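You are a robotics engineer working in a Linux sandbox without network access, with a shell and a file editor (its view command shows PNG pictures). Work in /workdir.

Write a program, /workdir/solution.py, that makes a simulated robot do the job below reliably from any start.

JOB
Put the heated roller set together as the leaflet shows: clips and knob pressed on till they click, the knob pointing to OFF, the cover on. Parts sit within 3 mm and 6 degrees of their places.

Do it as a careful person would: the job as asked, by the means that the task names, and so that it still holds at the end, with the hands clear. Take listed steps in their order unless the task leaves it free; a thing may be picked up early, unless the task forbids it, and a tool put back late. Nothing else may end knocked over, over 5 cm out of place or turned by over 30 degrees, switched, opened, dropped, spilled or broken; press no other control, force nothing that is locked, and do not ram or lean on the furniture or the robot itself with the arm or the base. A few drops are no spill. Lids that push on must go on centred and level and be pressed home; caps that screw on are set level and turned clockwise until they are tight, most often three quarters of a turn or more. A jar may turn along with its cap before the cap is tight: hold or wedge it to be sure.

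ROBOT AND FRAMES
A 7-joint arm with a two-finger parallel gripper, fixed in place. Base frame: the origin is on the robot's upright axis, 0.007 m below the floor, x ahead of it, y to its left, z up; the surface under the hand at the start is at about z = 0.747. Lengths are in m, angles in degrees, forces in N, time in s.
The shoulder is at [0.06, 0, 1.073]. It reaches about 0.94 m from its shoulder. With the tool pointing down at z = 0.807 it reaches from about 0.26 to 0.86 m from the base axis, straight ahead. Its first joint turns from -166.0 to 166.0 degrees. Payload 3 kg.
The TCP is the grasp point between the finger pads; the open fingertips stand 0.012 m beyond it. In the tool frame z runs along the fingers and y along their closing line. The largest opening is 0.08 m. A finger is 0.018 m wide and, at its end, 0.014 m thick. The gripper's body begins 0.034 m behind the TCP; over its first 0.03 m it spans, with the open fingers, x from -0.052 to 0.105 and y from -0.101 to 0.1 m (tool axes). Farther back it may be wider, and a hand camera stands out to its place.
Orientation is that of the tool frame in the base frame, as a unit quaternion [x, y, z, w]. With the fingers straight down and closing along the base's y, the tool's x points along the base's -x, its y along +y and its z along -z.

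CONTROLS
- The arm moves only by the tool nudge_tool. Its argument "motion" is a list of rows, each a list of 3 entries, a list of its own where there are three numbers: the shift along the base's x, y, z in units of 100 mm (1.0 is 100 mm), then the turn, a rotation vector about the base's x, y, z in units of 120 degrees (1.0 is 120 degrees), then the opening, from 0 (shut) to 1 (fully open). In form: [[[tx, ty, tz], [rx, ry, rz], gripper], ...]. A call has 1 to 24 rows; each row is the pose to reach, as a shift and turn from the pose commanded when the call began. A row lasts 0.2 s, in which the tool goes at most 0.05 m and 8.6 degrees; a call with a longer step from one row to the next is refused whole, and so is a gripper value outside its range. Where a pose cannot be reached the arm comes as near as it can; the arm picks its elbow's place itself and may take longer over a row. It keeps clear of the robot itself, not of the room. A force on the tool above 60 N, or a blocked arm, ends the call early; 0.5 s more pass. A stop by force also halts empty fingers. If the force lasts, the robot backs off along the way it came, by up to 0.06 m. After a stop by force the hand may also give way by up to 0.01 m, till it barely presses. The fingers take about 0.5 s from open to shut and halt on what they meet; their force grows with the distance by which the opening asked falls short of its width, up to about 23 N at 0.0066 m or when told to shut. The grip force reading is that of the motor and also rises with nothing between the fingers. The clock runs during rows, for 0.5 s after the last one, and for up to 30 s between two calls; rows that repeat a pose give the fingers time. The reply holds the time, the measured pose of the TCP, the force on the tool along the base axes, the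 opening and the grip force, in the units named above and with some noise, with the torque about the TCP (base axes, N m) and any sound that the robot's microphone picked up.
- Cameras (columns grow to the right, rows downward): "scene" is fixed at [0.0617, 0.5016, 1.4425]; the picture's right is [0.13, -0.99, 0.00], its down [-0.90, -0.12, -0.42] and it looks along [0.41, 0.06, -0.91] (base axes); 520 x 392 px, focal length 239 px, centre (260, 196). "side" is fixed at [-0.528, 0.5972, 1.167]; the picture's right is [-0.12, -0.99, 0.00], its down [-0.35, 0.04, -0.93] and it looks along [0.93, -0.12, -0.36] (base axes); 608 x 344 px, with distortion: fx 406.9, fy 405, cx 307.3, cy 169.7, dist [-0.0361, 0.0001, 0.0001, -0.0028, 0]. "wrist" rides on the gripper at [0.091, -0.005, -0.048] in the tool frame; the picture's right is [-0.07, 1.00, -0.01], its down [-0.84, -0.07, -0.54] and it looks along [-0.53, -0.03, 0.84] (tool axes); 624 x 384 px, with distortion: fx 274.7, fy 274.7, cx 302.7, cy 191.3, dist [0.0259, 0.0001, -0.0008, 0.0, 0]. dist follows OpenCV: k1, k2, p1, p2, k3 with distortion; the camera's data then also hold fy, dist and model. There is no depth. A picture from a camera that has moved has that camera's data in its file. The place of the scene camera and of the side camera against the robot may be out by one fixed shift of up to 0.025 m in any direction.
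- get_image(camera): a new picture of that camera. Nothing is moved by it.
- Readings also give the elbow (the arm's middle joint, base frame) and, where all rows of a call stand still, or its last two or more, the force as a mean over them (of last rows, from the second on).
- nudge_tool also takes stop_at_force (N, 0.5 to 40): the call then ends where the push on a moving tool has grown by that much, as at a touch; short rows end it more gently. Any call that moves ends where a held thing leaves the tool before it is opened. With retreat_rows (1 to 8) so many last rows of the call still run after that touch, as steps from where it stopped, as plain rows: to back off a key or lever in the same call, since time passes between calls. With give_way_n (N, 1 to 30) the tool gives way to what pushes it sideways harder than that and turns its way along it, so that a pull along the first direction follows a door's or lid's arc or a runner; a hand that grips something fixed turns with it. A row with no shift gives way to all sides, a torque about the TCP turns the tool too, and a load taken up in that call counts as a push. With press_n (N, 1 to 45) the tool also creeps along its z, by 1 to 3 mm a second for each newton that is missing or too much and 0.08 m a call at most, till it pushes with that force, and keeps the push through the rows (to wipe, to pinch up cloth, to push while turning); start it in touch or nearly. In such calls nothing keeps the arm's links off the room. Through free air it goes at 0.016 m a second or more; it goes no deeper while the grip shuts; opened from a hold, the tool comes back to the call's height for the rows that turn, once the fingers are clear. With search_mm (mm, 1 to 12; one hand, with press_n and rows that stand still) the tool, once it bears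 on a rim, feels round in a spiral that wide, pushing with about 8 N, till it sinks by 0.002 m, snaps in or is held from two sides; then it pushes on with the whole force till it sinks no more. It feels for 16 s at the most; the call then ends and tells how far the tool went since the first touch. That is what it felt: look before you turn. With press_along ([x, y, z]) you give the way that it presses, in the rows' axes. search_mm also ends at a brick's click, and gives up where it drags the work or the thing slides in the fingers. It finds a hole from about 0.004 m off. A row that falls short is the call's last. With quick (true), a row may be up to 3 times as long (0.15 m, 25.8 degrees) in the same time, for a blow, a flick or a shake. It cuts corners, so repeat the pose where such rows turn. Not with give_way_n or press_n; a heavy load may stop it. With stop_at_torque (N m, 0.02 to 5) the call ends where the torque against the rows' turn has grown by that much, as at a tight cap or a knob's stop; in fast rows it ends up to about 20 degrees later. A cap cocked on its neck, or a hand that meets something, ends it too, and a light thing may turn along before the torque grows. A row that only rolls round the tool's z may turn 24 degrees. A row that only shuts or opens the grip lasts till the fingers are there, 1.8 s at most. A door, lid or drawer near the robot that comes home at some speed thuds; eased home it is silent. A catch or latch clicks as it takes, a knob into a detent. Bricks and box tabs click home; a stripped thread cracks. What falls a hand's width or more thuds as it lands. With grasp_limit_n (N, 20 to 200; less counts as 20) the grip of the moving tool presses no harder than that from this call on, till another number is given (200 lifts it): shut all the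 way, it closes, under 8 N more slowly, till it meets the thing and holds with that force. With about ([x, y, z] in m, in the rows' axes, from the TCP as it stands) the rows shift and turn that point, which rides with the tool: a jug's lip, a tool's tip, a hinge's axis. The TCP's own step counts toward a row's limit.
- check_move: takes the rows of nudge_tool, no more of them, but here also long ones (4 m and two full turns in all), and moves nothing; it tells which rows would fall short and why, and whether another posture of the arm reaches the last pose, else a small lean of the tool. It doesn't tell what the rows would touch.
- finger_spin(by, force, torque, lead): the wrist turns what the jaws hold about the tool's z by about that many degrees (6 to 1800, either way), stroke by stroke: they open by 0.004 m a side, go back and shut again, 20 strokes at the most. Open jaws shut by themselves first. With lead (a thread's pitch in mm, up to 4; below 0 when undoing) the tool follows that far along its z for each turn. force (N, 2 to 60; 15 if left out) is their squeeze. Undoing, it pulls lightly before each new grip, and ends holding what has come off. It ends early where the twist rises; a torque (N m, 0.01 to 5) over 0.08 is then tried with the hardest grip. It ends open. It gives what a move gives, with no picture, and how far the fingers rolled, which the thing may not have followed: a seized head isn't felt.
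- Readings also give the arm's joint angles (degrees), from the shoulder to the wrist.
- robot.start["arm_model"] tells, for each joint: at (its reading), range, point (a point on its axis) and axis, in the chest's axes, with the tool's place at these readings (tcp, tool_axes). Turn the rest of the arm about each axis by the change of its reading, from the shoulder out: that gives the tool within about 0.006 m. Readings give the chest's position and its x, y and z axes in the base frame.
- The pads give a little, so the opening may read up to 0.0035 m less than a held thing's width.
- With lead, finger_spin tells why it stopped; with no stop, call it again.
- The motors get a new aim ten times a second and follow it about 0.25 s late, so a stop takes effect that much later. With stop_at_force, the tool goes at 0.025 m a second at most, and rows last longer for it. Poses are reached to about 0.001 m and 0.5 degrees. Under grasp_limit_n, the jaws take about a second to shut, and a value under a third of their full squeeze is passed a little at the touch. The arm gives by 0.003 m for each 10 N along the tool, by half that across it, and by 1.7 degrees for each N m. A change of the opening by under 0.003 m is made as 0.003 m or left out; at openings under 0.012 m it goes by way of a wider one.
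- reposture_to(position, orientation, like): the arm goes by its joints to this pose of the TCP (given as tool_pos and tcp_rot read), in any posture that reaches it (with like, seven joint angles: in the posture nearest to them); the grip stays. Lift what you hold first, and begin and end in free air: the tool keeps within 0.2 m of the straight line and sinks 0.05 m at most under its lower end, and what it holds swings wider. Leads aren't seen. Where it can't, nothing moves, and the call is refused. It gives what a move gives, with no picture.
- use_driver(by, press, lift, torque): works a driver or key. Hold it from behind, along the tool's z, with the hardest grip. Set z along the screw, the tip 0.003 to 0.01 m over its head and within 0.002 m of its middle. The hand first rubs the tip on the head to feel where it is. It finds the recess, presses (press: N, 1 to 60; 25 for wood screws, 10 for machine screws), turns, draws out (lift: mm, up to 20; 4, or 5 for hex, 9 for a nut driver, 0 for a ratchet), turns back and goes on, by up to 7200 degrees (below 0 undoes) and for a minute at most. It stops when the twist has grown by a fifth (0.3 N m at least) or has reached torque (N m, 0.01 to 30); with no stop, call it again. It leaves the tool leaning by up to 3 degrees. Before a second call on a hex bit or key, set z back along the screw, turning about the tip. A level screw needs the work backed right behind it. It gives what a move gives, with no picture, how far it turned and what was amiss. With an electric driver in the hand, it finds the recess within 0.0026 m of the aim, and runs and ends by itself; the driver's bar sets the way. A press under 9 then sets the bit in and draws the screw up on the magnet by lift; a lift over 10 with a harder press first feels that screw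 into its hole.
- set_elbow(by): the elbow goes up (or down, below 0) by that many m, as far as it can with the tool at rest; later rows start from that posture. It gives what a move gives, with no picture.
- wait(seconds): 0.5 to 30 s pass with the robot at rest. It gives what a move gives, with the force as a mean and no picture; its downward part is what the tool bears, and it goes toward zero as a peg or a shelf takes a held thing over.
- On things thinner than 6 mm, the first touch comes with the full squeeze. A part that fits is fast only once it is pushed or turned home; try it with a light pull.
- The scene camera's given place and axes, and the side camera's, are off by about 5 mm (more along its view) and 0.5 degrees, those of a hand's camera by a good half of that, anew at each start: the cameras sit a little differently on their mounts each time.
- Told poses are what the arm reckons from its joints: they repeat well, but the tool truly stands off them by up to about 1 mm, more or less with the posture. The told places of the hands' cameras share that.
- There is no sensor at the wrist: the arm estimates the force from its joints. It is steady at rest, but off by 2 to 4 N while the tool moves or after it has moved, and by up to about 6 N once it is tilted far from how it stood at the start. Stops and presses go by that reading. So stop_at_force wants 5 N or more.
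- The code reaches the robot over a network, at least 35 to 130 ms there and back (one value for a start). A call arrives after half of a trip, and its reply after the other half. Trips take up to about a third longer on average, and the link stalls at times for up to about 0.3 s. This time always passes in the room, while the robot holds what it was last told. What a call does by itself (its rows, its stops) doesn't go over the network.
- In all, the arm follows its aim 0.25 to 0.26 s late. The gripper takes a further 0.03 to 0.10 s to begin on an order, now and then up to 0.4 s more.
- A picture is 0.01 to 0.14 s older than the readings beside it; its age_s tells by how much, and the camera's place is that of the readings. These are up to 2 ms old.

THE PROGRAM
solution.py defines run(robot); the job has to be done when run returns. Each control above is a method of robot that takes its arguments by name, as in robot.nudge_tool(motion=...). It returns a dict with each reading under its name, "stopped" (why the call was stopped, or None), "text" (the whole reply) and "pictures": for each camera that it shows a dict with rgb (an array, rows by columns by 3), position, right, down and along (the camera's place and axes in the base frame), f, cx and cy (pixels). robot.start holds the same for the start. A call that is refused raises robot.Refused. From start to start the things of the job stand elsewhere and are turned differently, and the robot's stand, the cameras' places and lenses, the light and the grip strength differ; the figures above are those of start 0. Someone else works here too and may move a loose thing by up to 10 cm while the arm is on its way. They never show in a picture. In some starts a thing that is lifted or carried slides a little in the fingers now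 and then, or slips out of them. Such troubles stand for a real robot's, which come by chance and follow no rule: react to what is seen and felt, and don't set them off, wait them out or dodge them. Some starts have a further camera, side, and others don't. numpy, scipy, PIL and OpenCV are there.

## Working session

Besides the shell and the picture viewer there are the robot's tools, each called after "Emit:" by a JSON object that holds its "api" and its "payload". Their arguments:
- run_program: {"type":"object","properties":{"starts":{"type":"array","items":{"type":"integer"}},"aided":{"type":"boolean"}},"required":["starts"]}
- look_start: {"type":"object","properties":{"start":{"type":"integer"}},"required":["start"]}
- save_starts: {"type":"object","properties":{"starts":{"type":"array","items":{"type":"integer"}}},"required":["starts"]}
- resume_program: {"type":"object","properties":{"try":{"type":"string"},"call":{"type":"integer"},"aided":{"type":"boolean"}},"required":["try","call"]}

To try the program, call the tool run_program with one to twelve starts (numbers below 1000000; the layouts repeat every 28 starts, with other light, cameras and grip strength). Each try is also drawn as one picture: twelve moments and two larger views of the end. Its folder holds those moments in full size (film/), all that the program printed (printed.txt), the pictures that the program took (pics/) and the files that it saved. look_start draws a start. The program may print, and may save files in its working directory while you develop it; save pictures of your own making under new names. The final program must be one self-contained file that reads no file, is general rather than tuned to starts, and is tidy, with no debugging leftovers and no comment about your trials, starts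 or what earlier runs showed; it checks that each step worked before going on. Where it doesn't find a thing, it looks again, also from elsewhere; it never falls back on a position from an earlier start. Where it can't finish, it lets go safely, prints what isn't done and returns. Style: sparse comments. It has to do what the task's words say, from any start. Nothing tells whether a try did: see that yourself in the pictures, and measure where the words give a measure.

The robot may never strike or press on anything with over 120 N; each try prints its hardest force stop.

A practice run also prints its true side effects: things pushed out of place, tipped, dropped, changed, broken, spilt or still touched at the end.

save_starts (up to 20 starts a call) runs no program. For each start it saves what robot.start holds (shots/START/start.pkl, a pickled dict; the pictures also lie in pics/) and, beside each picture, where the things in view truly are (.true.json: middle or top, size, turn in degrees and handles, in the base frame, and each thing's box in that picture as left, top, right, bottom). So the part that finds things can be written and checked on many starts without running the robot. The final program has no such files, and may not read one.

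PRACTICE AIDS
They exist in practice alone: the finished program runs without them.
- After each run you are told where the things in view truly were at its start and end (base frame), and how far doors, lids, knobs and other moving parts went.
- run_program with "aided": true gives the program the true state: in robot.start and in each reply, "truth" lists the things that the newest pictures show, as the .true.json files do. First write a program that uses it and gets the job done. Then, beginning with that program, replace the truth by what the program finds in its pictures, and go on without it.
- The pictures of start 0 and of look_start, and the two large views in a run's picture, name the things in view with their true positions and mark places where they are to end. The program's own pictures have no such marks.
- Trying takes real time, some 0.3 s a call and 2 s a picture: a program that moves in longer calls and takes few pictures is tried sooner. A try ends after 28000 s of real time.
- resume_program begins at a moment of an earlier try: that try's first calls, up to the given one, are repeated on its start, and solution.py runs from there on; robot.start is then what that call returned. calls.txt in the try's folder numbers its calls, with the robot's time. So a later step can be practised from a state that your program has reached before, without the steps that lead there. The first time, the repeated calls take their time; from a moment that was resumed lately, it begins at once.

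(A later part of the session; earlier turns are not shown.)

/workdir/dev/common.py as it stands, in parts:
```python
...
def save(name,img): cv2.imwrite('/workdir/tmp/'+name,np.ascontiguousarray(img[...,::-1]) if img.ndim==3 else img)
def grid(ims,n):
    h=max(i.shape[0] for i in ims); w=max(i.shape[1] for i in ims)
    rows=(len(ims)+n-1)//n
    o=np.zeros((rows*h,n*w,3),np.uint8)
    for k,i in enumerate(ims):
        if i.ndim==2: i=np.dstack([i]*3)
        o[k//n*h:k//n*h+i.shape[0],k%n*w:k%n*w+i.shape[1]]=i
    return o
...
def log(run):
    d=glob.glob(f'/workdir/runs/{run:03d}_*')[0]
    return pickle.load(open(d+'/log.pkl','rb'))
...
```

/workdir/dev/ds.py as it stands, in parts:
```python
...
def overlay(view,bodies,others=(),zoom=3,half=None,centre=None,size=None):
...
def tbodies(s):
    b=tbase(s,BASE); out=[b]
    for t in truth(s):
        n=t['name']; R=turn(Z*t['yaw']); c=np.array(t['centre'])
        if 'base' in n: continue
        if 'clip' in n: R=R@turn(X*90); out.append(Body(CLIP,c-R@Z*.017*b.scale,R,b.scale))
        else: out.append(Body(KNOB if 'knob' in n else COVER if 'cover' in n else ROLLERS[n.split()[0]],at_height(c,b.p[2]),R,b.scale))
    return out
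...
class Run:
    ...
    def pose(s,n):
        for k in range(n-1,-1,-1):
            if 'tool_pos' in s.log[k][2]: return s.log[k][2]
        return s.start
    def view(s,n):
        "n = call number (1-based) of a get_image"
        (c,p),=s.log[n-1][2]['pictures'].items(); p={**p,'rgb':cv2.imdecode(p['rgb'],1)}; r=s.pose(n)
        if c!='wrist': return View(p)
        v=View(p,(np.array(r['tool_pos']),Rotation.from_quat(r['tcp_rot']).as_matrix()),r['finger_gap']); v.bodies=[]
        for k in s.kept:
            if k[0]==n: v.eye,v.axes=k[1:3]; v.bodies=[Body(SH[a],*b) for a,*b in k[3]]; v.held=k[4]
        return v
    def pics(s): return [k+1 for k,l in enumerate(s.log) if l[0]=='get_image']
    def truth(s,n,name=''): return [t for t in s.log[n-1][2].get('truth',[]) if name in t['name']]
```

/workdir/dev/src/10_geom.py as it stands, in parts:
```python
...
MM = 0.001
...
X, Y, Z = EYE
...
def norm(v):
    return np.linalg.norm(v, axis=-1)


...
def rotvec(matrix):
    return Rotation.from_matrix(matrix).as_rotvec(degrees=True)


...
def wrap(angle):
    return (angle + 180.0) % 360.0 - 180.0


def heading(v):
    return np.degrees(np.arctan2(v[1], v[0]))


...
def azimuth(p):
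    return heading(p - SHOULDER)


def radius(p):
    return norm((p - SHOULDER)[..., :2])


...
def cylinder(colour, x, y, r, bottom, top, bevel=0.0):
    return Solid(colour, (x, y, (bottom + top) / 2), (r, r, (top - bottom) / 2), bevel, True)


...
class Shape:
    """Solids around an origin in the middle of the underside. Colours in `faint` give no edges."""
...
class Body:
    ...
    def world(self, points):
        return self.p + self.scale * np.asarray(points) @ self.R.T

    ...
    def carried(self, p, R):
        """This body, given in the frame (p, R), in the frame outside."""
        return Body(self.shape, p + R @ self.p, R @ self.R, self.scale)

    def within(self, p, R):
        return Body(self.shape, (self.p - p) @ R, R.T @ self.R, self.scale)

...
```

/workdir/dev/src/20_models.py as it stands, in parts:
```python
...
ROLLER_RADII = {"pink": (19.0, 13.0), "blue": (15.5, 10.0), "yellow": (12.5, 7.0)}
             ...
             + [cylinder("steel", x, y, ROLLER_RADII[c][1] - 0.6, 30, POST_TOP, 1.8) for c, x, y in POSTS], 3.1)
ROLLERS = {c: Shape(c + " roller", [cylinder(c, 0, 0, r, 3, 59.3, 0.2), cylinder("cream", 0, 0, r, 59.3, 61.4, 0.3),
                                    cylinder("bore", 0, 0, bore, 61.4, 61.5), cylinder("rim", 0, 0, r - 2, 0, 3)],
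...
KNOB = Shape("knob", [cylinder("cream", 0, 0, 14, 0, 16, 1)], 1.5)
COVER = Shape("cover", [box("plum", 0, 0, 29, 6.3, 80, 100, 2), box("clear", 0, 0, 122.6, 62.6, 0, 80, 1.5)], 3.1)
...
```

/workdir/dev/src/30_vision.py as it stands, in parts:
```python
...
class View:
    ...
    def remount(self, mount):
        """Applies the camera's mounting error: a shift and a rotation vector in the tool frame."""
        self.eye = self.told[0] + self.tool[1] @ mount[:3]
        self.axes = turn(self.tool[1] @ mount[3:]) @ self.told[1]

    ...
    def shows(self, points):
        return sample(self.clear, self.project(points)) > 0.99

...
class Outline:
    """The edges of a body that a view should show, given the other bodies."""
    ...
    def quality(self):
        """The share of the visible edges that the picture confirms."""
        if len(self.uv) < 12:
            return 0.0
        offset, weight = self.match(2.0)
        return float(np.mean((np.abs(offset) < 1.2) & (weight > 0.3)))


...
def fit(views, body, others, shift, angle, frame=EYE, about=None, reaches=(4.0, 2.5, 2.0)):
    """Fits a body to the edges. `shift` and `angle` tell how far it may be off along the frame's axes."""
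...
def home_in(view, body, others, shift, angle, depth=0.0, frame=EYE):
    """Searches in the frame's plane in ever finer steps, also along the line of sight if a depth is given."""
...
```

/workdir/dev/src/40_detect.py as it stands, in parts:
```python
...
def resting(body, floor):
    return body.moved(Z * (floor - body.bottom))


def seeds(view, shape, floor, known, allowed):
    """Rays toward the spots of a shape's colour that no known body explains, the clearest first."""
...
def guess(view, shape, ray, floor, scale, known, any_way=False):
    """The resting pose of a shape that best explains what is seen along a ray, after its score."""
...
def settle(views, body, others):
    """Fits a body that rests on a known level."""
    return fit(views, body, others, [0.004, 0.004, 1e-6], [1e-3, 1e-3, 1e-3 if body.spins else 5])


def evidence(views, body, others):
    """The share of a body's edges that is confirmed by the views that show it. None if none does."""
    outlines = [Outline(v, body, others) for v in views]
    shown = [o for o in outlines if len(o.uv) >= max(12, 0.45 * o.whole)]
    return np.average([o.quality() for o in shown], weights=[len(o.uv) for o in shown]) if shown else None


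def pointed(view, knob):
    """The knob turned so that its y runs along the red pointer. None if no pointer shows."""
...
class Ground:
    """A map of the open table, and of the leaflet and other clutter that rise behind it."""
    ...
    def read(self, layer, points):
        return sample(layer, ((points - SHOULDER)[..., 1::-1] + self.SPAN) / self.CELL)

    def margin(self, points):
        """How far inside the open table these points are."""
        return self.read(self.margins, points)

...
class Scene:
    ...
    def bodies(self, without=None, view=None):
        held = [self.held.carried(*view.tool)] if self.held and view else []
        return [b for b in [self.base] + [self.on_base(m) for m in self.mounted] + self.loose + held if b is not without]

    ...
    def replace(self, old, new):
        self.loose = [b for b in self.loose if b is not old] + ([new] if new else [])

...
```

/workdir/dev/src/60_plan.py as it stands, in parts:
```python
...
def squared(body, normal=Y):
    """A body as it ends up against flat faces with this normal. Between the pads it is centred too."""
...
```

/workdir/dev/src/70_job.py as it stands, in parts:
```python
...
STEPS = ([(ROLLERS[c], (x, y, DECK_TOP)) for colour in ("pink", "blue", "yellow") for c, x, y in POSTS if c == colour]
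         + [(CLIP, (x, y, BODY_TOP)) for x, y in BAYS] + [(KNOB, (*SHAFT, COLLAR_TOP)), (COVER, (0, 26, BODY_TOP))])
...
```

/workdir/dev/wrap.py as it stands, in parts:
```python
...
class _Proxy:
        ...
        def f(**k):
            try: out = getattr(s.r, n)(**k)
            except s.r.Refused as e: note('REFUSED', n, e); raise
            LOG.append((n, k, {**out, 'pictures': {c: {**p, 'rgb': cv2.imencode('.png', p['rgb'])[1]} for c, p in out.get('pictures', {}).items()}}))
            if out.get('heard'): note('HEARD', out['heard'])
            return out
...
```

```bash
cd /workdir/dev; cat > t.py <<'E'
from ds import *
for s in range(28):
    T=tbodies(s); b=T[0]; c=[t for t in T if t.shape is COVER][0]; k=[t for t in T if t.shape is KNOB]
    far=max(T[1:],key=lambda t:radius(t.p)*(t.shape is not COVER))
    seats=[radius(b.world(np.array(p)*MM)) for _,p in STEPS]
    print(s,len(T),'base r%.2f rel%4.0f'%(radius(b.p),wrap(heading(b.R[:,1])-azimuth(b.p))),'seat max roller %.2f clip %.2f knob %.2f cover %.2f'%(max(seats[:9]),max(seats[9:13]),seats[13],seats[14]),'| cover r%.3f rel%4.0f'%(radius(c.p),(heading(c.R[:,0])-azimuth(c.p)+90)%180-90),'| far',far.shape.name,'%.2f'%radius(far.p))
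E
python t.py
```

```text
0 16 base r0.55 rel  78 seat max roller 0.65 clip 0.58 knob 0.64 cover 0.56 | cover r0.682 rel -32 | far yellow roller 0.82
1 16 base r0.56 rel   8 seat max roller 0.63 clip 0.50 knob 0.52 cover 0.58 | cover r0.676 rel -85 | far pink roller 0.84
2 16 base r0.61 rel-162 seat max roller 0.65 clip 0.71 knob 0.65 cover 0.59 | cover r0.887 rel -54 | far blue roller 0.81
3 16 base r0.66 rel -29 seat max roller 0.75 clip 0.66 knob 0.56 cover 0.69 | cover r0.863 rel  12 | far yellow roller 0.84
4 16 base r0.71 rel  20 seat max roller 0.79 clip 0.66 knob 0.69 cover 0.73 | cover r0.771 rel  74 | far blue roller 0.86
5 16 base r0.54 rel -11 seat max roller 0.61 clip 0.50 knob 0.46 cover 0.56 | cover r0.620 rel  18 | far pink roller 0.77
6 16 base r0.61 rel-158 seat max roller 0.65 clip 0.71 knob 0.65 cover 0.59 | cover r0.670 rel -73 | far yellow roller 0.86
7 16 base r0.69 rel -10 seat max roller 0.76 clip 0.65 knob 0.61 cover 0.71 | cover r0.783 rel -39 | far yellow roller 0.80
8 16 base r0.67 rel  -1 seat max roller 0.73 clip 0.61 knob 0.61 cover 0.69 | cover r0.853 rel -39 | far blue roller 0.89
9 16 base r0.59 rel  10 seat max roller 0.66 clip 0.54 knob 0.56 cover 0.62 | cover r0.821 rel  -8 | far clip 0.76
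10 16 base r0.61 rel-171 seat max roller 0.63 clip 0.69 knob 0.66 cover 0.58 | cover r0.786 rel -71 | far blue roller 0.69
11 16 base r0.61 rel  18 seat max roller 0.69 clip 0.56 knob 0.59 cover 0.64 | cover r0.718 rel -63 | far blue roller 0.84
12 16 base r0.74 rel-116 seat max roller 0.83 clip 0.86 knob 0.70 cover 0.73 | cover r0.854 rel -63 | far blue roller 0.85
13 16 base r0.57 rel-163 seat max roller 0.60 clip 0.66 knob 0.61 cover 0.54 | cover r0.738 rel -44 | far pink roller 0.74
14 16 base r0.66 rel-144 seat max roller 0.72 clip 0.77 knob 0.67 cover 0.64 | cover r0.774 rel -59 | far pink roller 0.84
15 16 base r0.61 rel  -4 seat max roller 0.67 clip 0.55 knob 0.54 cover 0.63 | cover r0.869 rel -69 | far clip 0.78
16 16 base r0.64 rel   7 seat max roller 0.70 clip 0.58 knob 0.60 cover 0.66 | cover r0.762 rel -60 | far clip 0.79
17 16 base r0.60 rel 102 seat max roller 0.69 clip 0.65 knob 0.71 cover 0.60 | cover r0.741 rel  28 | far clip 0.76
18 16 base r0.62 rel  28 seat max roller 0.70 clip 0.58 knob 0.61 cover 0.64 | cover r0.737 rel -55 | far pink roller 0.79
19 16 base r0.62 rel -16 seat max roller 0.70 clip 0.60 knob 0.54 cover 0.65 | cover r0.684 rel  63 | far blue roller 0.85
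20 16 base r0.56 rel  95 seat max roller 0.65 clip 0.61 knob 0.66 cover 0.56 | cover r0.643 rel  10 | far blue roller 0.67
21 16 base r0.66 rel -12 seat max roller 0.73 clip 0.62 knob 0.58 cover 0.68 | cover r0.776 rel   0 | far clip 0.82
22 16 base r0.63 rel 130 seat max roller 0.70 clip 0.70 knob 0.74 cover 0.62 | cover r0.777 rel  65 | far pink roller 0.85
23 16 base r0.73 rel   8 seat max roller 0.80 clip 0.67 knob 0.69 cover 0.76 | cover r0.830 rel -76 | far yellow roller 0.88
24 16 base r0.72 rel -96 seat max roller 0.81 clip 0.82 knob 0.64 cover 0.72 | cover r0.870 rel -59 | far pink roller 0.87
25 16 base r0.54 rel-117 seat max roller 0.62 clip 0.65 knob 0.49 cover 0.53 | cover r0.798 rel  47 | far blue roller 0.87
26 16 base r0.55 rel   4 seat max roller 0.61 clip 0.49 knob 0.51 cover 0.58 | cover r0.697 rel  71 | far blue roller 0.81
27 16 base r0.60 rel  14 seat max roller 0.67 clip 0.54 knob 0.57 cover 0.62 | cover r0.702 rel  16 | far blue roller 0.78
```

```bash
cd /workdir; grep -n -B3 -A7 "slipped" runs/012_start2/notes.txt | cut -c1-170 | head -n 70; grep -n -B4 -A6 "slipped" runs/012_start24/notes.txt | cut -c1-170
```

```text
111-301 gripped -1 [0.6 -0.2 0.4] [1.1 -1.4 -0.4]
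112-303 HEARD thud
113-303 halt stopped in row 5: the held thing left the tool; the commanded pose is now the measured one [-250.1 90.3 -0.6] [1.0 -2.5 -0.8]
114:304 SETBACK clip a part slipped out of the fingers
115-306 found clip 2.62 B(0.2227 0.5281 0.7515 t0 y2)
116-307 plan clip B(0.2227 0.5281 0.7515 t0 y2) P(r0.55 az73 z0.772 tw109 p0) 16 P(r0.69 az36 z0.801 tw-70 p0) None
117-312 gripped -1 [0.1 -0.2 0.7] [1.5 -0.9 -0.2]
118-315 held [0.6 0.2 -0.0] -0 [0.7 0.2 -0.5] -1.1 [0.7 0.2 -0.5] -1.1 [0.75, 0.85, 0.84]
119-317 held [0.3 -0.2 0.0] -0 [-0.2 -0.3 -0.1] -1.4 [-0.3 -0.3 -0.0] -1.5 [0.78, 0.82, 0.82]
120-319 lowered [0.1 0.2 0.1] [0.6 -1.8 0.8]
121-323 seated 1.61 [0.8 -0.0 -0.0] 0.665 0.82
--
130-347 plan clip B(0.6707 0.1604 0.7455 t90 y-105) P(r0.63 az15 z0.752 tw-30 p20) 16 P(r0.57 az77 z0.756 tw20 p-55) -55
131-354 gripped -0.2 [0.2 -0.2 0.1] [0.7 -0.3 -1.2]
132-356 halt stopped in row 7: the held thing left the tool; the commanded pose is now the measured one [-0.8 0.0 -0.7] [1.2 -0.4 -1.9]
133:357 SETBACK clip a part slipped out of the fingers
134-359 found clip 2.63 B(0.7527 0.1157 0.7455 t90 y26)
135-360 plan clip B(0.7527 0.1157 0.7455 t90 y26) P(r0.70 az9 z0.752 tw107 p25) 16 P(r0.57 az77 z0.755 tw20 p-55) -55
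136-365 gripped -0.2 [-0.2 -0.7 -0.4] [1.5 -0.4 -1.4]
137-369 held [1.0 0.1 0.0] -0 [-0.5 0.2 2.7] 2.2 [-1.0 0.1 6.6] 3.8 [0.16, 0.71, 0.98]
138-373 plan clip B(0.1915 0.5400 0.7515 t0 y7) P(r0.56 az76 z0.772 tw-69 p0) 16 P(r0.68 az39 z0.801 tw107 p0) None
139-376 SETBACK clip the part is not where it was
140-377 plan clip B(0.1916 0.5450 0.7515 t0 y-5) P(r0.56 az76 z0.772 tw98 p0) 16 P(r0.68 az39 z0.801 tw107 p0) None
--
169-467 gripped -0.9 [-0.8 0.2 -0.3] [1.7 0.0 -0.9]
170-471 held [-0.7 -0.1 0.0] 0 [-1.0 -0.1 0.2] 0.2 [-5.9 -0.1 3.0] -7.1 [1.0, 1.0, 0.97]
171-472 halt stopped in row 6: the held thing left the tool; the commanded pose is now the measured one [-0.1 0.8 15.7] [2.1 -0.3 -1.3]
172:473 SETBACK knob a part slipped out of the fingers
173-476 found knob 2.52 B(0.2801 0.4913 0.7430 t0 y169)
174-477 plan knob B(0.2801 0.4913 0.7430 t0 y169) P(r0.54 az66 z0.754 tw14 p0) 16 P(r0.54 az66 z0.754 tw30 p0) 0
175-482 gripped -0.9 [0.3 -0.3 0.0] [1.9 -0.6 -1.1]
176-486 held [-0.8 0.1 -0.0] 0 [-0.9 0.1 0.1] 0.1 [-5.2 0.0 2.5] -6.2 [1.0, 1.0, 1.0]
177-490 plan knob B(0.2799 0.4909 0.7430 t0 y-174) P(r0.54 az66 z0.754 tw15 p0) 16 P(r0.54 az66 z0.754 tw30 p0) 0
178-496 gripped -1.2 [0.1 0.3 -0.1] [2.0 0.1 -0.5]
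179-500 held [-0.7 -0.0 0.0] 0 [-0.9 -0.0 0.2] 0 [-5.8 -0.0 3.0] -7.4 [1.0, 1.0, 0.97]
--
190-552 gripped -1.2 [0.2 -0.2 0.3] [1.6 0.3 -1.2]
191-555 HEARD thud
192-555 halt stopped in row 2: the held thing left the tool; the commanded pose is now the measured one [0.1 0.2 -0.2] [1.8 -0.1 -1.3]
193:556 SETBACK knob a part slipped out of the fingers
194-558 found knob 2.51 B(0.2802 0.4905 0.7430 t0 y-98)
195-559 plan knob B(0.2802 0.4905 0.7430 t0 y-98) P(r0.54 az66 z0.754 tw16 p0) 16 P(r0.54 az66 z0.754 tw30 p0) 0
196-564 gripped -0.9 [-0.2 -0.3 0.2] [1.5 0.5 -1.7]
197-568 held [-0.5 -0.2 0.0] 0 [-0.8 -0.2 0.2] -0.2 [-4.7 -0.1 2.4] -5.9 [1.0, 1.0, 0.97]
198-572 plan knob B(0.2802 0.4910 0.7430 t0 y-84) P(r0.54 az66 z0.754 tw16 p0) 16 P(r0.54 az66 z0.754 tw30 p0) 0
199-578 gripped -1.2 [0.4 -0.6 0.0] [2.0 -0.2 -0.7]
200-582 held [-0.8 -0.0 -0.0] 0 [-0.9 -0.0 0.1] 0.1 [-11.8 0.0 5.5] -21.6 [1.0, 1.0, 0.69]
58-141 seated 1.63 [0.1 1.1 -0.0] 7.94e-11 0.957
59-142 plan blue roller B(0.4842 0.6169 0.7751 t0 y0) P(r0.75 az55 z0.798 tw20 p0) 16 P(r0.67 az41 z0.833 tw54 p-0) None
60-147 gripped -0.2 [-0.1 -0.1 -0.2] [0.4 -0.6 1.6]
61-148 halt stopped in row 4: the held thing left the tool; the commanded pose is now the measured one [-0.4 -0.2 -57.3] [0.5 -0.5 -1.7]
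62:149 SETBACK blue roller a part slipped out of the fingers
63-152 found blue roller 2.7 B(0.4417 0.6248 0.7608 t90 y-101)
64-188 found knob 2.1 B(0.8377 0.1949 0.7594 t90 y118)
65-189 plan blue roller B(0.4435 0.6243 0.7608 t90 y-101) P(r0.73 az59 z0.763 tw-70 p20) 16 P(r0.54 az59 z0.791 tw-20 p-55) -55
66-194 gripped -1.3 [-0.5 -0.7 -0.1] [3.1 2.2 0.3]
67-198 held [0.2 0.2 -0.0] -0 [-0.6 0.3 0.1] -0.4 [-0.6 0.3 0.1] -0.4 [0.79, 0.79, 0.79]
68-202 plan blue roller B(0.3410 0.4613 0.7751 t0 y-51) P(r0.54 az59 z0.798 tw25 p0) 16 P(r0.67 az41 z0.833 tw54 p-0) None
```

```bash
cd /workdir/dev; cat fitheld.py; sed -n 1,60p fitbase.py
```

```text
from fitbase import *
it={c:[] for c in ROLLERS}; ims=[]
for name in sorted(os.path.basename(d) for d in glob.glob('/workdir/runs/012_*')):
    r=Run(name); was=False
    for k,K in enumerate(r.kept):
        if K[4] and not was and 'roller' in K[3][-1][0]:
            v=r.view(K[0]); b=v.bodies[-1]; it[b.shape.colour].append((v,b,1))
            v=r.view(r.kept[k-1][0]); b=min(v.bodies,key=lambda q:norm((q.p-v.tool[0])[:2])); it[b.shape.colour].append((v,b,0))
        was=K[4]
def roller(c):
    def build(P):
        g=type('o',(),P)
        return Shape(c,[cylinder(c,0,0,g.r,g.z0,g.z1,.2),cylinder('cream',0,0,g.rr,g.z1,g.h,.3),cylinder('bore',0,0,g.ri,g.h,g.h+.02)],2.03)
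    return build
for c,(r,ri) in ROLLER_RADII.items():
    P=dict(r=r,z0=3,z1=59.3,rr=r,h=61.4,ri=ri); build=roller(c); I=[(v,b,()) for v,b,_ in it[c]]
    for reach in (5,4,3,2,2,2):
        sh=build(P); I=[(v,fit([v],Body(sh,b.p,b.R,b.scale),(),[.002,.002,.00001],[.01,.01,.01],reaches=(reach,)),()) for v,b,_ in I]
        P,sd=model_step(P,build,I,list(P),reach,np.array([.002,.002,.00002,.05,.05,2]),1)
    print(c,P,np.round([Outline(v,b).quality() for v,b,_ in I],2)[::2])
    print('  shift',np.mean([(b.p-o[1].p)@v.tool[1]*1e3 for (v,b,_),o in zip(I,it[c])][::2],0),np.mean([(b.p-o[1].p)@v.tool[1]*1e3 for (v,b,_),o in zip(I,it[c])][1::2],0))
    if c!='blue': ims+=[overlay(I[k][0],[I[k][1]],half=95,size=440,centre=I[k][1].world(Z*.037)) for k in (0,6,12)]
save('a.png',grid(ims,3))
from ds import *
import ds,time
P=dict(bx=125,by=90.4,bh=26,bb=4,rx=114,ry=56,rc=25,rt=34,rw=4,rb=.8,pz=28,lx=-28,ly=-62,lh=85,lw=3,lt=41,lb=.5,dp=42,dx=4,dy=8,dt=36,db=1.5,kx=91,ky=-62,cr=7.5,ct=28.5,sr=3.3,st=40,pb=54.6,yb=51.5,pf=44.5,yf=-1,pt=76,r0=11,r1=8,r2=5.5)
if os.path.exists('baseP.json'): P.update(json.load(open('baseP.json')))
def build(P,faint=()):
    g=type('o',(),P)
    S=[box('plum',0,0,g.bx,g.by,0,g.bh,g.bb),box('grey',0,g.rc,g.px,g.py,g.rt,g.pz)]
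    S+=[box('plum',0,g.rc,g.rx,g.ry,20,g.rt,g.rb)]
    S+=[box('cream',g.lx,g.ly,g.lh,g.lw,g.bh,g.lt,g.lb)]+[box('cream',g.lx+k*g.dp,g.ly,g.dx,g.dy,g.bh,g.dt,g.db) for k in range(-2,3)]
    S+=[cylinder('cream',g.kx,g.ky,g.cr,g.bh,g.ct,.3),cylinder('steel',g.kx,g.ky,g.sr,g.ct,g.st,.2)]
    r=[g.r0,g.r1,g.r2]
    S+=[cylinder('steel',(k-1.5)*g.pb,g.yb,r[c],20,g.pt,1.8) for k,c in enumerate((0,1,0,0))]+[cylinder('steel',(k-2)*g.pf,g.yf,r[c],20,g.pt,1.8) for k,c in enumerate((2,1,2,1,2))]
    return Shape('base',S,3.1,faint)
def model_step(P,build,items,free,reach,dof=6,prior=1.):
    """items: (view, body, others); per-item pose is eliminated."""
    from scipy.spatial import cKDTree
    sh=build(P); pert=[build({**P,k:P[k]+.02}) for k in free]
    H=np.eye(len(free))*prior; g=np.zeros(len(free))
    for v,b,others in items:
        b=Body(sh,b.p,b.R,b.scale); o=Outline(v,b,others)
        if len(o.uv)<20: continue
        miss,pts,slope=o.equations(b,*o.match(reach),reach)
        eye=b.local(v.eye); J=[]
        for q in pert:
            l=q.outline(eye)[0]; d,i=cKDTree(l).query(o.local); D=(l[i]-o.local)*(d<1e-4)[:,None]/.02
            J.append(dot(slope,D@b.R.T*b.scale))
        J=np.array(J).T; A=twist_rows(slope,pts-b.middle,EYE)*(np.array([.01,.01,.01,1,1,5]) if np.isscalar(dof) else dof)
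        K=np.linalg.inv(A.T@A+np.eye(6))
        H+=J.T@J-J.T@A@K@A.T@J; g+=J.T@miss-J.T@A@K@A.T@miss
    d=-np.linalg.solve(H,g)
    return {**P,**{k:round(float(P[k]+x),3) for k,x in zip(free,d)}},np.sqrt(np.diag(np.linalg.inv(H)))
if __name__=='__main__':
    V=[(s,v) for s in STARTS for v in data(s,['base'])]
    sh=build(P); B=[]
    for s,v in V:
        b=tbase(s,sh); b=slide(v,b,(),lattice(.008,.001))[1]; B.append(b)
    for it,reach in enumerate((5,3,2,2,2)):
        sh=build(P)
        B=[fit([v],Body(sh,b.p,b.R,b.scale),(),[.005]*3,[.5,.5,2],reaches=(reach,)) for (s,v),b in zip(V,B)]
        P,sd=model_step(P,build,[(v,b,()) for (s,v),b in zip(V,B)],[k for k in P if k not in('pb','pf','pt','rb','lb','rw')],reach)
        print(it,np.mean([Outline(v,b).quality() for (s,v),b in zip(V,B)]))
    print(P); json.dump(P,open('baseP.json','w'))
    save('a.png',grid([overlay(V[k][1],[B[k]],half=50,size=500,centre=B[k].world(np.array(c)*MM)) for k,c in ((21,(-100,-50,30)),(21,(90,-50,30)),(23,(-100,-50,30)),(31,(90,-50,30)),(51,(80,-50,30)),(51,(100,60,30)))],3))
```

```bash
cd /workdir/dev; cat > t.py <<'E'
from ds import *
ims=[]
for name,ks in (('012_start13',(0,3,6)),('012_start23',(0,3,6))):
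    r=Run(name); was=False; got=[]
    for k,K in enumerate(r.kept):
        if K[4] and not was and 'roller' in K[3][-1][0]: got.append(K[0])
        was=K[4]
    for k in ks:
        v=r.view(got[k]); b=v.bodies[-1]
        ims.append(overlay(v,[],half=90,size=450,centre=b.world(Z*.035)))
save('a.png',grid(ims,3))
E
python t.py
```

```text
(no output)
```

View /workdir/tmp/a.png

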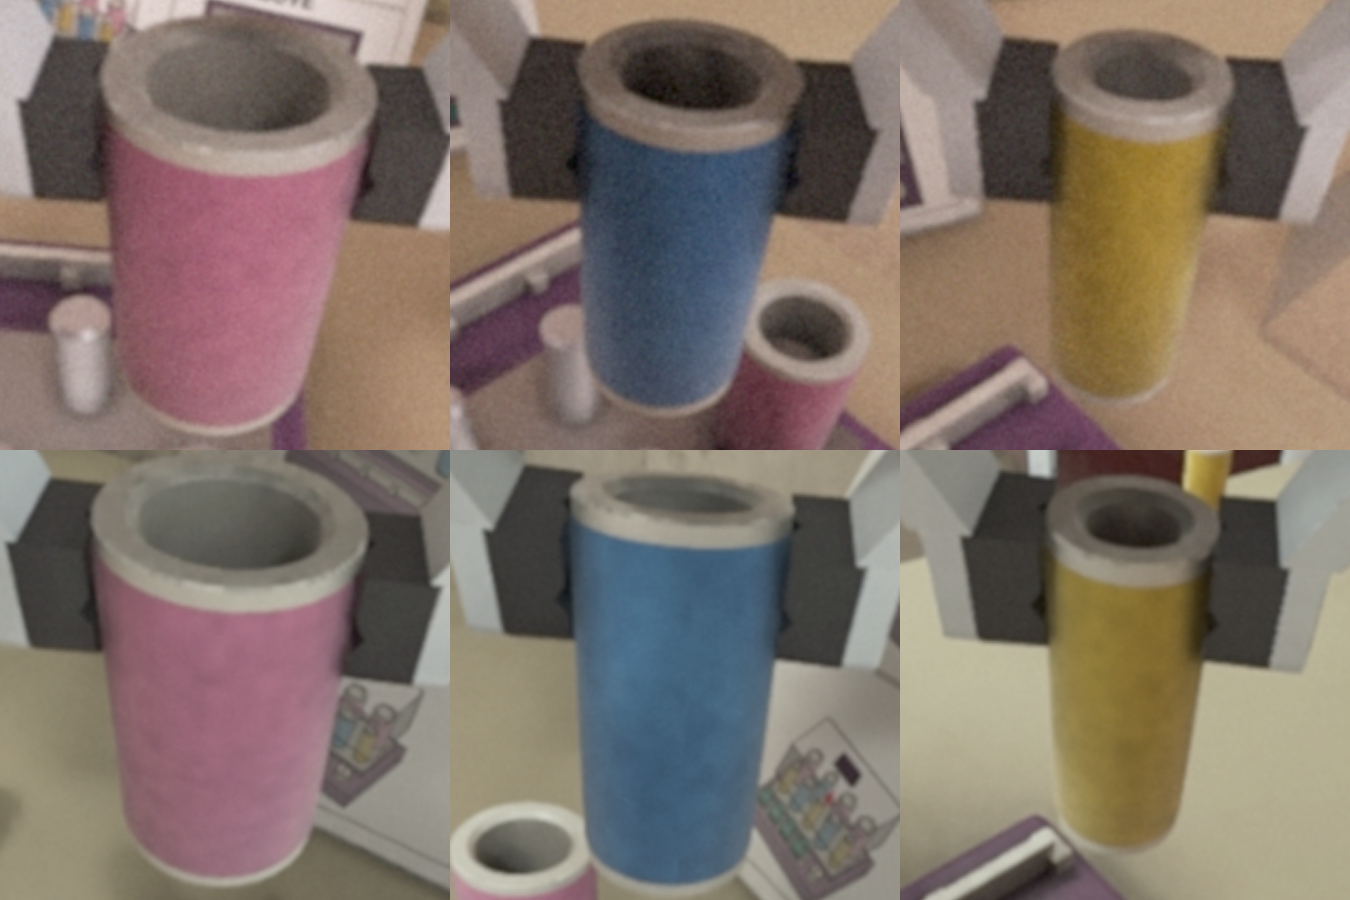

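```bash
cd /workdir/dev; python - <<'E'
s=open('fitheld.py').read()
s=s.replace("""[cylinder(c,0,0,g.r,g.z0,g.z1,.2),cylinder('cream',0,0,g.rr,g.z1,g.h,.3),cylinder('bore',0,0,g.ri,g.h,g.h+.02)]""","""[cylinder(c,0,0,g.r,g.z0,g.z1,.05),cylinder('cream',0,0,g.rr,g.z1,g.h,g.b),cylinder('cream',0,0,g.rr,0,g.z0,g.b),cylinder('bore',0,0,g.ri,g.h,g.h+.02)]""")
s=s.replace("P=dict(r=r,z0=3,z1=59.3,rr=r,h=61.4,ri=ri)","P=dict(r=r,z0=3,z1=59,rr=r,h=62,ri=ri,b=1.)")
s=s.replace("for reach in (5,4,3,2,2,2)","for reach in (5,3,2,2,2)")
open('fitheld.py','w').write(s)
E
python fitheld.py
```

```text
pink {'r': 19.419, 'z0': 2.011, 'z1': 59.957, 'rr': 19.017, 'h': 60.695, 'ri': 13.011, 'b': -1.176} [0.76 0.74 0.8  0.86 0.83 0.89 0.83 0.88 0.79 0.78 0.61 0.77 0.76 0.82 0.79 0.79 0.77]
  shift [-1.144  0.014  0.07 ] [-0.377  0.073  0.014]
blue {'r': 15.897, 'z0': 2.827, 'z1': 59.425, 'rr': 15.45, 'h': 60.783, 'ri': 9.886, 'b': -1.123} [0.89 0.79 0.84 0.88 0.91 0.82 0.76 0.86 0.79 0.65 0.91 0.86 0.91 0.87 0.86 0.83]
  shift [-0.834  0.022  0.06 ] [-0.417  0.024  0.013]
yellow {'r': 12.873, 'z0': 2.646, 'z1': 59.463, 'rr': 12.442, 'h': 60.818, 'ri': 6.89, 'b': -0.933} [0.7  0.83 0.84 0.89 0.79 0.93 0.64 0.89 0.76 0.89 0.83 0.83 0.86 0.86 0.86 0.81 0.82 0.84 0.83 0.84 0.8  0.84 0.83 0.84 0.86 0.83 0.75]
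  shift [-0.81  -0.011  0.051] [-0.376  0.071  0.022]
```

```bash
cd /workdir/dev; python - <<'E'
s=open('src/20_models.py').read()
a=s.index('ROLLERS = {'); b=s.index('CLIP = ')
s=s[:a]+'''ROLLERS = {c: Shape(c + " roller", [cylinder(c, 0, 0, r + 0.2, 2.7, 59.3), cylinder("cream", 0, 0, r + 0.1, 59.3, 61.8, 0.7),
                                    cylinder("cream", 0, 0, r + 0.1, 0.2, 2.7, 0.7), cylinder("bore", 0, 0, bore, 0, 62)])
           for c, (r, bore) in ROLLER_RADII.items()}
'''+s[b:]
open('src/20_models.py','w').write(s)
E
cat > t.py <<'E'
from ds import *
for name in sorted(os.path.basename(d) for d in glob.glob('/workdir/runs/012_*')):
    r=Run(name); was=False; out=[]
    for k,K in enumerate(r.kept):
        if K[4] and not was and 'roller' in K[3][-1][0]:
            v0=r.view(r.kept[k-1][0]); v=r.view(K[0]); p,R=v.tool
            g=[n for n in range(r.kept[k-1][0],K[0]) if r.log[n][0]=='nudge_tool' and r.log[n][1]['motion'][-1][2]==0][0]; g=r.log[g][2]
            gp,gR=np.array(g['tool_pos']),Rotation.from_quat(g['tcp_rot']).as_matrix()
            b=min(v0.bodies,key=lambda q:norm((q.p-gp)[:2])); body=squared(b.within(gp,gR)).carried(p,R); others=v.bodies[:-1]
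            firm = fit([v], body, others, [0.001, 0.0004, 0.00005], [0.1, 0.1, 0.1], R, p, (7.0, 4.0, 2.5))
            slid = home_in(v, body, others, 0.009, 15, frame=R[:, [2, 0, 1]])[1]
            fits = [body,firm] + [fit([v], b, others, [0.003, 0.0004, 0.003], [0.1, 4, 0.1], R, p) for b in (firm, slid)]
            t=r.truth(K[0],body.shape.colour); t=min(t,key=lambda t:norm(np.array(t['centre'])-body.middle)) if t else None
            out.append([x for f in fits for x in ((f.middle-t['centre'])@R[:,0]*1e3,(f.middle-t['centre'])@R[:,2]*1e3,(f.p-firm.p)@R[:,0]*1e3,Outline(v,f,others).quality())] if t else [0]*16)
        was=K[4]
    if out: print(name); np.set_printoptions(precision=2); print(np.array(out))
E
python t.py
```

```text
012_start13
[[ 0.05 -0.78  0.26  0.34 -0.21 -0.78  0.    0.55  0.41 -1.75  0.23  0.62  1.09 -3.51 -0.13  0.65]
 [-0.4  -0.58  1.02  0.48 -1.4  -0.58  0.    0.56 -0.79 -1.44  0.18  0.74  1.72 -5.06  1.21  0.69]
 [-0.84 -0.38 -0.71  0.67 -0.1  -0.38  0.    0.7   0.27 -0.84  0.06  0.73 -1.57  1.45 -0.97  0.78]
 [ 0.22 -0.78  0.62  0.63 -0.39 -0.78  0.    0.54  0.02 -1.59 -0.22  0.79 -2.5   1.05 -1.87  0.78]
 [-0.21 -0.38 -0.11  0.51 -0.1  -0.38  0.    0.57  0.77 -1.46  0.46  0.7  -0.26 -1.1  -0.9   0.74]
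 [-0.56  0.02  0.05  0.62 -0.61  0.02  0.    0.63  0.29 -1.13  0.39  0.72  0.17 -1.08  0.23  0.71]
 [-0.87 -0.37  1.17  0.51 -2.04 -0.38  0.    0.59 -1.7  -0.71 -0.79  0.68 -4.57  2.26 -2.55  0.56]
 [-0.28 -1.08 -0.24  0.63 -0.04 -1.08  0.    0.67  1.04 -2.27  0.58  0.74 -2.34  1.03 -1.67  0.78]
 [-0.1  -0.38 -0.03  0.74 -0.06 -0.38  0.    0.74  0.84 -1.24  0.35  0.8  -0.02 -0.9  -0.8   0.74]]
012_start2
[[-1.14 -0.54 -1.33  0.44  0.2  -0.53  0.    0.76  1.11 -1.9   0.16  0.88  1.3  -2.12  0.26  0.89]
 [ 0.46 -0.24  0.95  0.57 -0.47 -0.24  0.    0.79  1.13 -2.14  0.79  0.88  0.77 -1.76  0.57  0.88]
 [ 0.03 -0.54 -0.3   0.83  0.33 -0.54  0.    0.84 -0.19  0.54  0.11  0.79 -0.25  0.61  0.08  0.78]
 [-0.38 -0.74  0.22  0.62 -0.58 -0.74  0.    0.91  0.48 -1.89  0.47  0.94 -2.42  1.02 -1.26  0.79]
 [ 0.14 -0.24  0.75  0.77 -0.61 -0.25  0.    0.86  1.04 -2.29  0.65  0.91  0.49 -1.62  0.44  0.92]
 [-0.43 -0.03  0.96  0.47 -1.38 -0.03  0.    0.88  0.21 -1.78  0.41  0.93  0.34 -1.93  0.44  0.93]
 [ 0.09 -0.05  1.09  0.72 -0.98 -0.05  0.    0.84 -2.82  1.63 -1.27  0.8  -3.14  1.83 -1.53  0.78]
 [-0.   -0.64 -0.41  0.81  0.42 -0.64  0.    0.82  0.89 -1.27  0.03  0.89 -2.05  1.54 -1.73  0.87]
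 [-0.82  0.26  0.55  0.85 -1.37  0.26  0.    0.94 -0.2  -0.9   0.62  0.94 -2.83  1.54 -0.93  0.86]]
012_start20
[[ 0.88 -1.1   0.59  0.55  0.32 -1.11  0.    0.75  0.51 -1.42 -0.17  0.81 -1.35  0.82 -1.12  0.83]]
012_start23
[[ 0.09  1.36  0.11  0.56 -0.    1.36  0.    0.64  0.72  0.48  0.34  0.79 -1.61  3.12 -1.09  0.83]
 [ 0.67  1.65  0.46  0.58  0.21  1.65  0.    0.63  1.31  0.36  0.65  0.79 -0.98  2.92 -0.74  0.74]
 [ 0.08  1.26 -0.1   0.6   0.18  1.26  0.    0.56  0.91  0.38  0.39  0.72  0.84  0.41  0.31  0.72]
 [ 0.2   1.77  0.78  0.39 -0.56  1.77  0.    0.8  -0.02  1.12  0.05  0.78 -4.95  6.91 -1.15  0.59]
 [-0.49  0.56 -0.73  0.67  0.26  0.56  0.    0.73  0.84  0.02  0.13  0.75 -1.71  2.76 -1.39  0.84]
 [ 0.11  0.36 -0.56  0.79  0.68  0.36  0.    0.65  1.13  0.11 -0.06  0.75 -1.41  2.81 -1.6   0.76]
 [ 0.81  0.96  2.    0.36 -1.18  0.95  0.    0.69 -0.62  0.2  -0.5   0.76 -3.24  3.4  -1.61  0.74]
 [ 0.63  0.96  0.    0.48  0.62  0.97  0.    0.63  0.17  1.99  0.38  0.82 -1.65  2.83 -1.73  0.91]
 [ 1.01  0.24  1.08  0.55 -0.07  0.25  0.    0.86 -0.41  0.67 -0.8   0.87  1.57 -1.6  -2.51  0.78]
 [-0.14  0.86 -0.11  0.66 -0.02  0.85  0.    0.62  1.02 -0.2   0.54  0.77  0.94 -0.16  0.45  0.81]]
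012_start24
[[-0.02 -0.59  0.55  0.5  -0.58 -0.59  0.    0.97 -0.53 -0.66 -0.04  0.95 -0.28 -1.04 -0.26  0.91]
 [-0.44 -0.6  -0.05  0.67 -0.37 -0.62  0.    0.69  0.18 -0.98  0.12  0.81 -1.75  1.26 -1.    0.75]
 [-0.05  0.2   0.61  0.68 -0.68  0.2   0.    0.65 -1.71  1.22 -0.62  0.87 -1.78  1.26 -0.68  0.84]
 [ 1.    0.19  0.87  0.42  0.13  0.18  0.    0.59  0.64 -0.64  0.16  0.76  5.04 -5.82  2.66  0.68]
 [-0.33 -0.9  -0.56  0.56  0.24 -0.89  0.    0.81  0.27 -0.6  -0.49  0.83 -2.03  1.9  -1.83  0.91]
 [-0.19 -0.31 -0.34  0.62  0.14 -0.31  0.    0.58  0.93 -1.39  0.25  0.73  0.69 -1.29 -0.04  0.83]
 [-0.57 -0.41 -0.43  0.62 -0.14 -0.41  0.    0.87 -1.75  0.32 -1.66  0.79 -1.74  0.33 -1.65  0.79]
 [ 0.62 -0.1   0.06  0.54  0.55 -0.11  0.    0.61  1.46 -1.27  0.39  0.79 -1.09  1.39 -1.2   0.79]
 [-0.07  0.6   0.92  0.74 -0.98  0.6   0.    0.72  0.19 -0.64  0.38  0.84 -2.7   2.27 -1.28  0.81]
 [-0.42  0.6   0.62  0.48 -1.02  0.6   0.    0.74  0.14 -0.72  0.35  0.85  0.18 -0.76  0.36  0.85]
 [-0.35 -0.41  0.7   0.62 -1.04 -0.41  0.    0.75  0.03 -1.29  0.28  0.86 -2.96  1.73 -1.47  0.9 ]
 [ 0.61 -0.4   0.96  0.59 -0.33 -0.41  0.    0.76  0.44 -1.13 -0.    0.85 -2.46  1.76 -1.71  0.78]
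 [ 0.68  0.59  1.22  0.6  -0.52  0.59  0.    0.72  0.67 -0.74  0.31  0.84 -2.15  2.04 -1.36  0.75]
 [ 0.32  0.2   0.93  0.38 -0.59  0.19  0.    0.75  0.24 -0.72  0.21  0.84 -2.98  2.43 -1.84  0.67]
 [-0.67 -0.7   0.46  0.76 -1.13 -0.71  0.    0.75 -0.12 -1.27  0.15  0.84 -3.    1.62 -1.49  0.83]
 [-0.19  0.2   0.66  0.36 -0.84  0.2   0.    0.72  0.32 -0.91  0.44  0.87 -0.04 -0.75  0.    0.83]
 [-0.66  0.3   0.64  0.64 -1.29  0.3   0.    0.74 -0.29 -0.69  0.28  0.83 -3.29  2.36 -1.45  0.78]
 [-0.22 -0.3   0.92  0.54 -1.12 -0.31  0.    0.75 -0.17 -1.14  0.15  0.84 -0.25 -1.09  0.08  0.84]
 [-0.05  0.2   1.15  0.59 -1.18  0.2   0.    0.72 -0.09 -1.    0.29  0.83 -3.23  1.96 -1.76  0.7 ]
 [ 0.09  0.49  1.08  0.62 -0.98  0.49  0.    0.77  0.32 -0.94  0.56  0.84  0.28 -0.92  0.51  0.84]
 [-0.49  0.1   0.23  0.76 -0.71  0.09  0.    0.73  0.32 -0.49  0.21  0.83 -2.8   2.54 -1.66  0.72]
 [-0.29 -0.2   1.09  0.52 -1.36 -0.2   0.    0.7  -0.4  -1.21  0.2   0.84 -3.47  1.86 -1.68  0.77]]
012_start3
[[-0.29 -0.43 -0.65  0.67  0.38 -0.43  0.    0.76  0.36 -0.7  -0.36  0.72 -0.83  1.5  -0.42  0.77]
 [-0.59  0.07  0.29  0.65 -0.87  0.07  0.    0.7   0.18 -0.97  0.75  0.77  0.63 -1.73  0.86  0.85]
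 [-0.9   0.38 -0.57  0.51 -0.32  0.38  0.    0.68  0.37 -0.6   0.23  0.8  -0.56  1.43  0.44  0.75]
 [-0.04 -0.33  0.37  0.65 -0.38 -0.33  0.    0.7   0.36 -1.23  0.17  0.81 -1.95  1.39 -1.16  0.88]
 [ 0.1  -0.33  0.57  0.64 -0.45 -0.33  0.    0.69  0.3  -1.3   0.25  0.84  0.32 -1.31  0.27  0.83]
 [ 0.33 -0.37  0.57  0.66 -0.22 -0.37  0.    0.61  0.05 -0.94 -0.27  0.86 -1.39  0.78 -0.89  0.83]
 [ 0.73 -0.22 -0.02  0.72  0.76 -0.23  0.    0.74  1.59 -1.23  0.26  0.84 -1.59  2.05 -1.61  0.91]
 [-0.08  0.43  0.3   0.71 -0.36  0.43  0.    0.9   0.26 -0.16 -0.02  0.9  -1.27  1.51 -0.06  0.96]
 [ 0.31 -0.17  0.4   0.54 -0.1  -0.17  0.    0.62 -0.32 -0.06 -0.05  0.61  0.93 -1.51  0.36  0.71]]
```

```bash
cd /workdir/dev; cat > slides.py <<'E'
from ds import *
import sys
for name in sorted(os.path.basename(d) for d in glob.glob(f'/workdir/runs/{sys.argv[1]}_*')):
    r=Run(name); ref=None; n=0
    for k,(c,a,o) in enumerate(r.log):
        if c=='nudge_tool':
            if a['motion'][-1][2]>0 or o['finger_gap']<.005: ref=None; continue
            if ref is None:
                p,R=np.array(o['tool_pos']),Rotation.from_quat(o['tcp_rot']).as_matrix()
                T=[t for t in o.get('truth',[]) if 'base' not in t['name']]
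                if not T: continue
                t=min(T,key=lambda t:norm(t['centre']-p)); ref=(t['name'],(t['centre']-p)@R); n+=1
        if c=='get_image' and ref:
            g=r.pose(k+1); p,R=np.array(g['tool_pos']),Rotation.from_quat(g['tcp_rot']).as_matrix()
            T=r.truth(k+1,ref[0])
            if not T: continue
            t=min(T,key=lambda t:norm(t['centre']-p)); d=((t['centre']-p)@R-ref[1])*1e3
            if norm(d)>2.2: print(name,k+1,ref[0],d.round(1),'gravity',(-Z@R).round(2)); ref=(ref[0],(t['centre']-p)@R)
    print(name,n,'carries')
E
python slides.py 012
```

```text
012_start13 32 carries
012_start2 196 teal claw clip [ 3.3 -0.4  0.5] gravity [ 0.01 -0.    1.  ]
012_start2 369 teal claw clip [ 0.2 -0.8  3.3] gravity [-0.82 -0.    0.57]
012_start2 37 carries
012_start20 1 carries
012_start23 19 carries
012_start24 23 carries
012_start3 17 carries
```

```bash
cd /workdir/dev; cat >> ds.py <<'E'
def survey_of(r):
    "overview views (remounted), base"
    K=r.kept[0]; v=r.view(K[0]); R=v.tool[1]
    mount=np.r_[(v.eye-v.told[0])@R, rotvec(v.axes@v.told[1].T)@R]
    V=[r.view(n) for n in r.pics() if n<K[0]]; V=[w for w in V if w.tool][-13:]
    for w in V: w.remount(mount)
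    return V[:8],V[8:],v.bodies[0]
E
cat > t.py <<'E'
from ds import *
r=Run('012_start24'); V,C,base=survey_of(r); T=tbodies(24); k=[t for t in T if t.shape is KNOB][0]; k=resting(k,base.p[2])
g=Ground(V,base); print('margin',g.margin(k.p))
known=[t for t in T if t.shape is not KNOB]
for v in V:
    rays=seeds(v,KNOB,base.p[2],known,lambda p:g.margin(p)>-.029)
    d=[norm(np.cross(x,k.middle-v.eye))*1e3 for x in rays]
    print(v.shows(k.middle),np.round(d))
    for x,e in zip(rays,d):
        if e<15:
            s,b=guess(v,KNOB,x,base.p[2],base.scale,known); b=settle([v],b,known); print('  ',s,(b.p-k.p)*1e3,evidence(V,b,known),pointed(v,b) is not None)
save('a.png',grid([overlay(v,[],half=40,size=300,centre=k.middle) for v in V],4))
E
python t.py
```

```text
margin 0.020010026
True [145.  75. 245. 117. 108. 315. 242. 256. 271. 291.]
False [248. 111.  84. 219. 123. 338. 513. 252. 291. 616.]
False [788. 316. 666. 788. 798. 467. 203. 465. 465. 762.]
False [546. 492. 493. 539. 501. 358. 843. 502. 775. 836.]
False [401. 341. 527. 650. 656. 422. 370. 695. 651. 466.]
True [118.  82. 151. 103.   6. 354. 302. 394. 554. 388.]
   0.78826165 [12.519 -5.933  0.   ] 0.23355263157894737 False
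True [158.  82. 134. 212.  98. 227. 206. 239. 265. 274.]
True [217. 163. 145. 138. 108. 276. 233. 251. 241. 340.]
```

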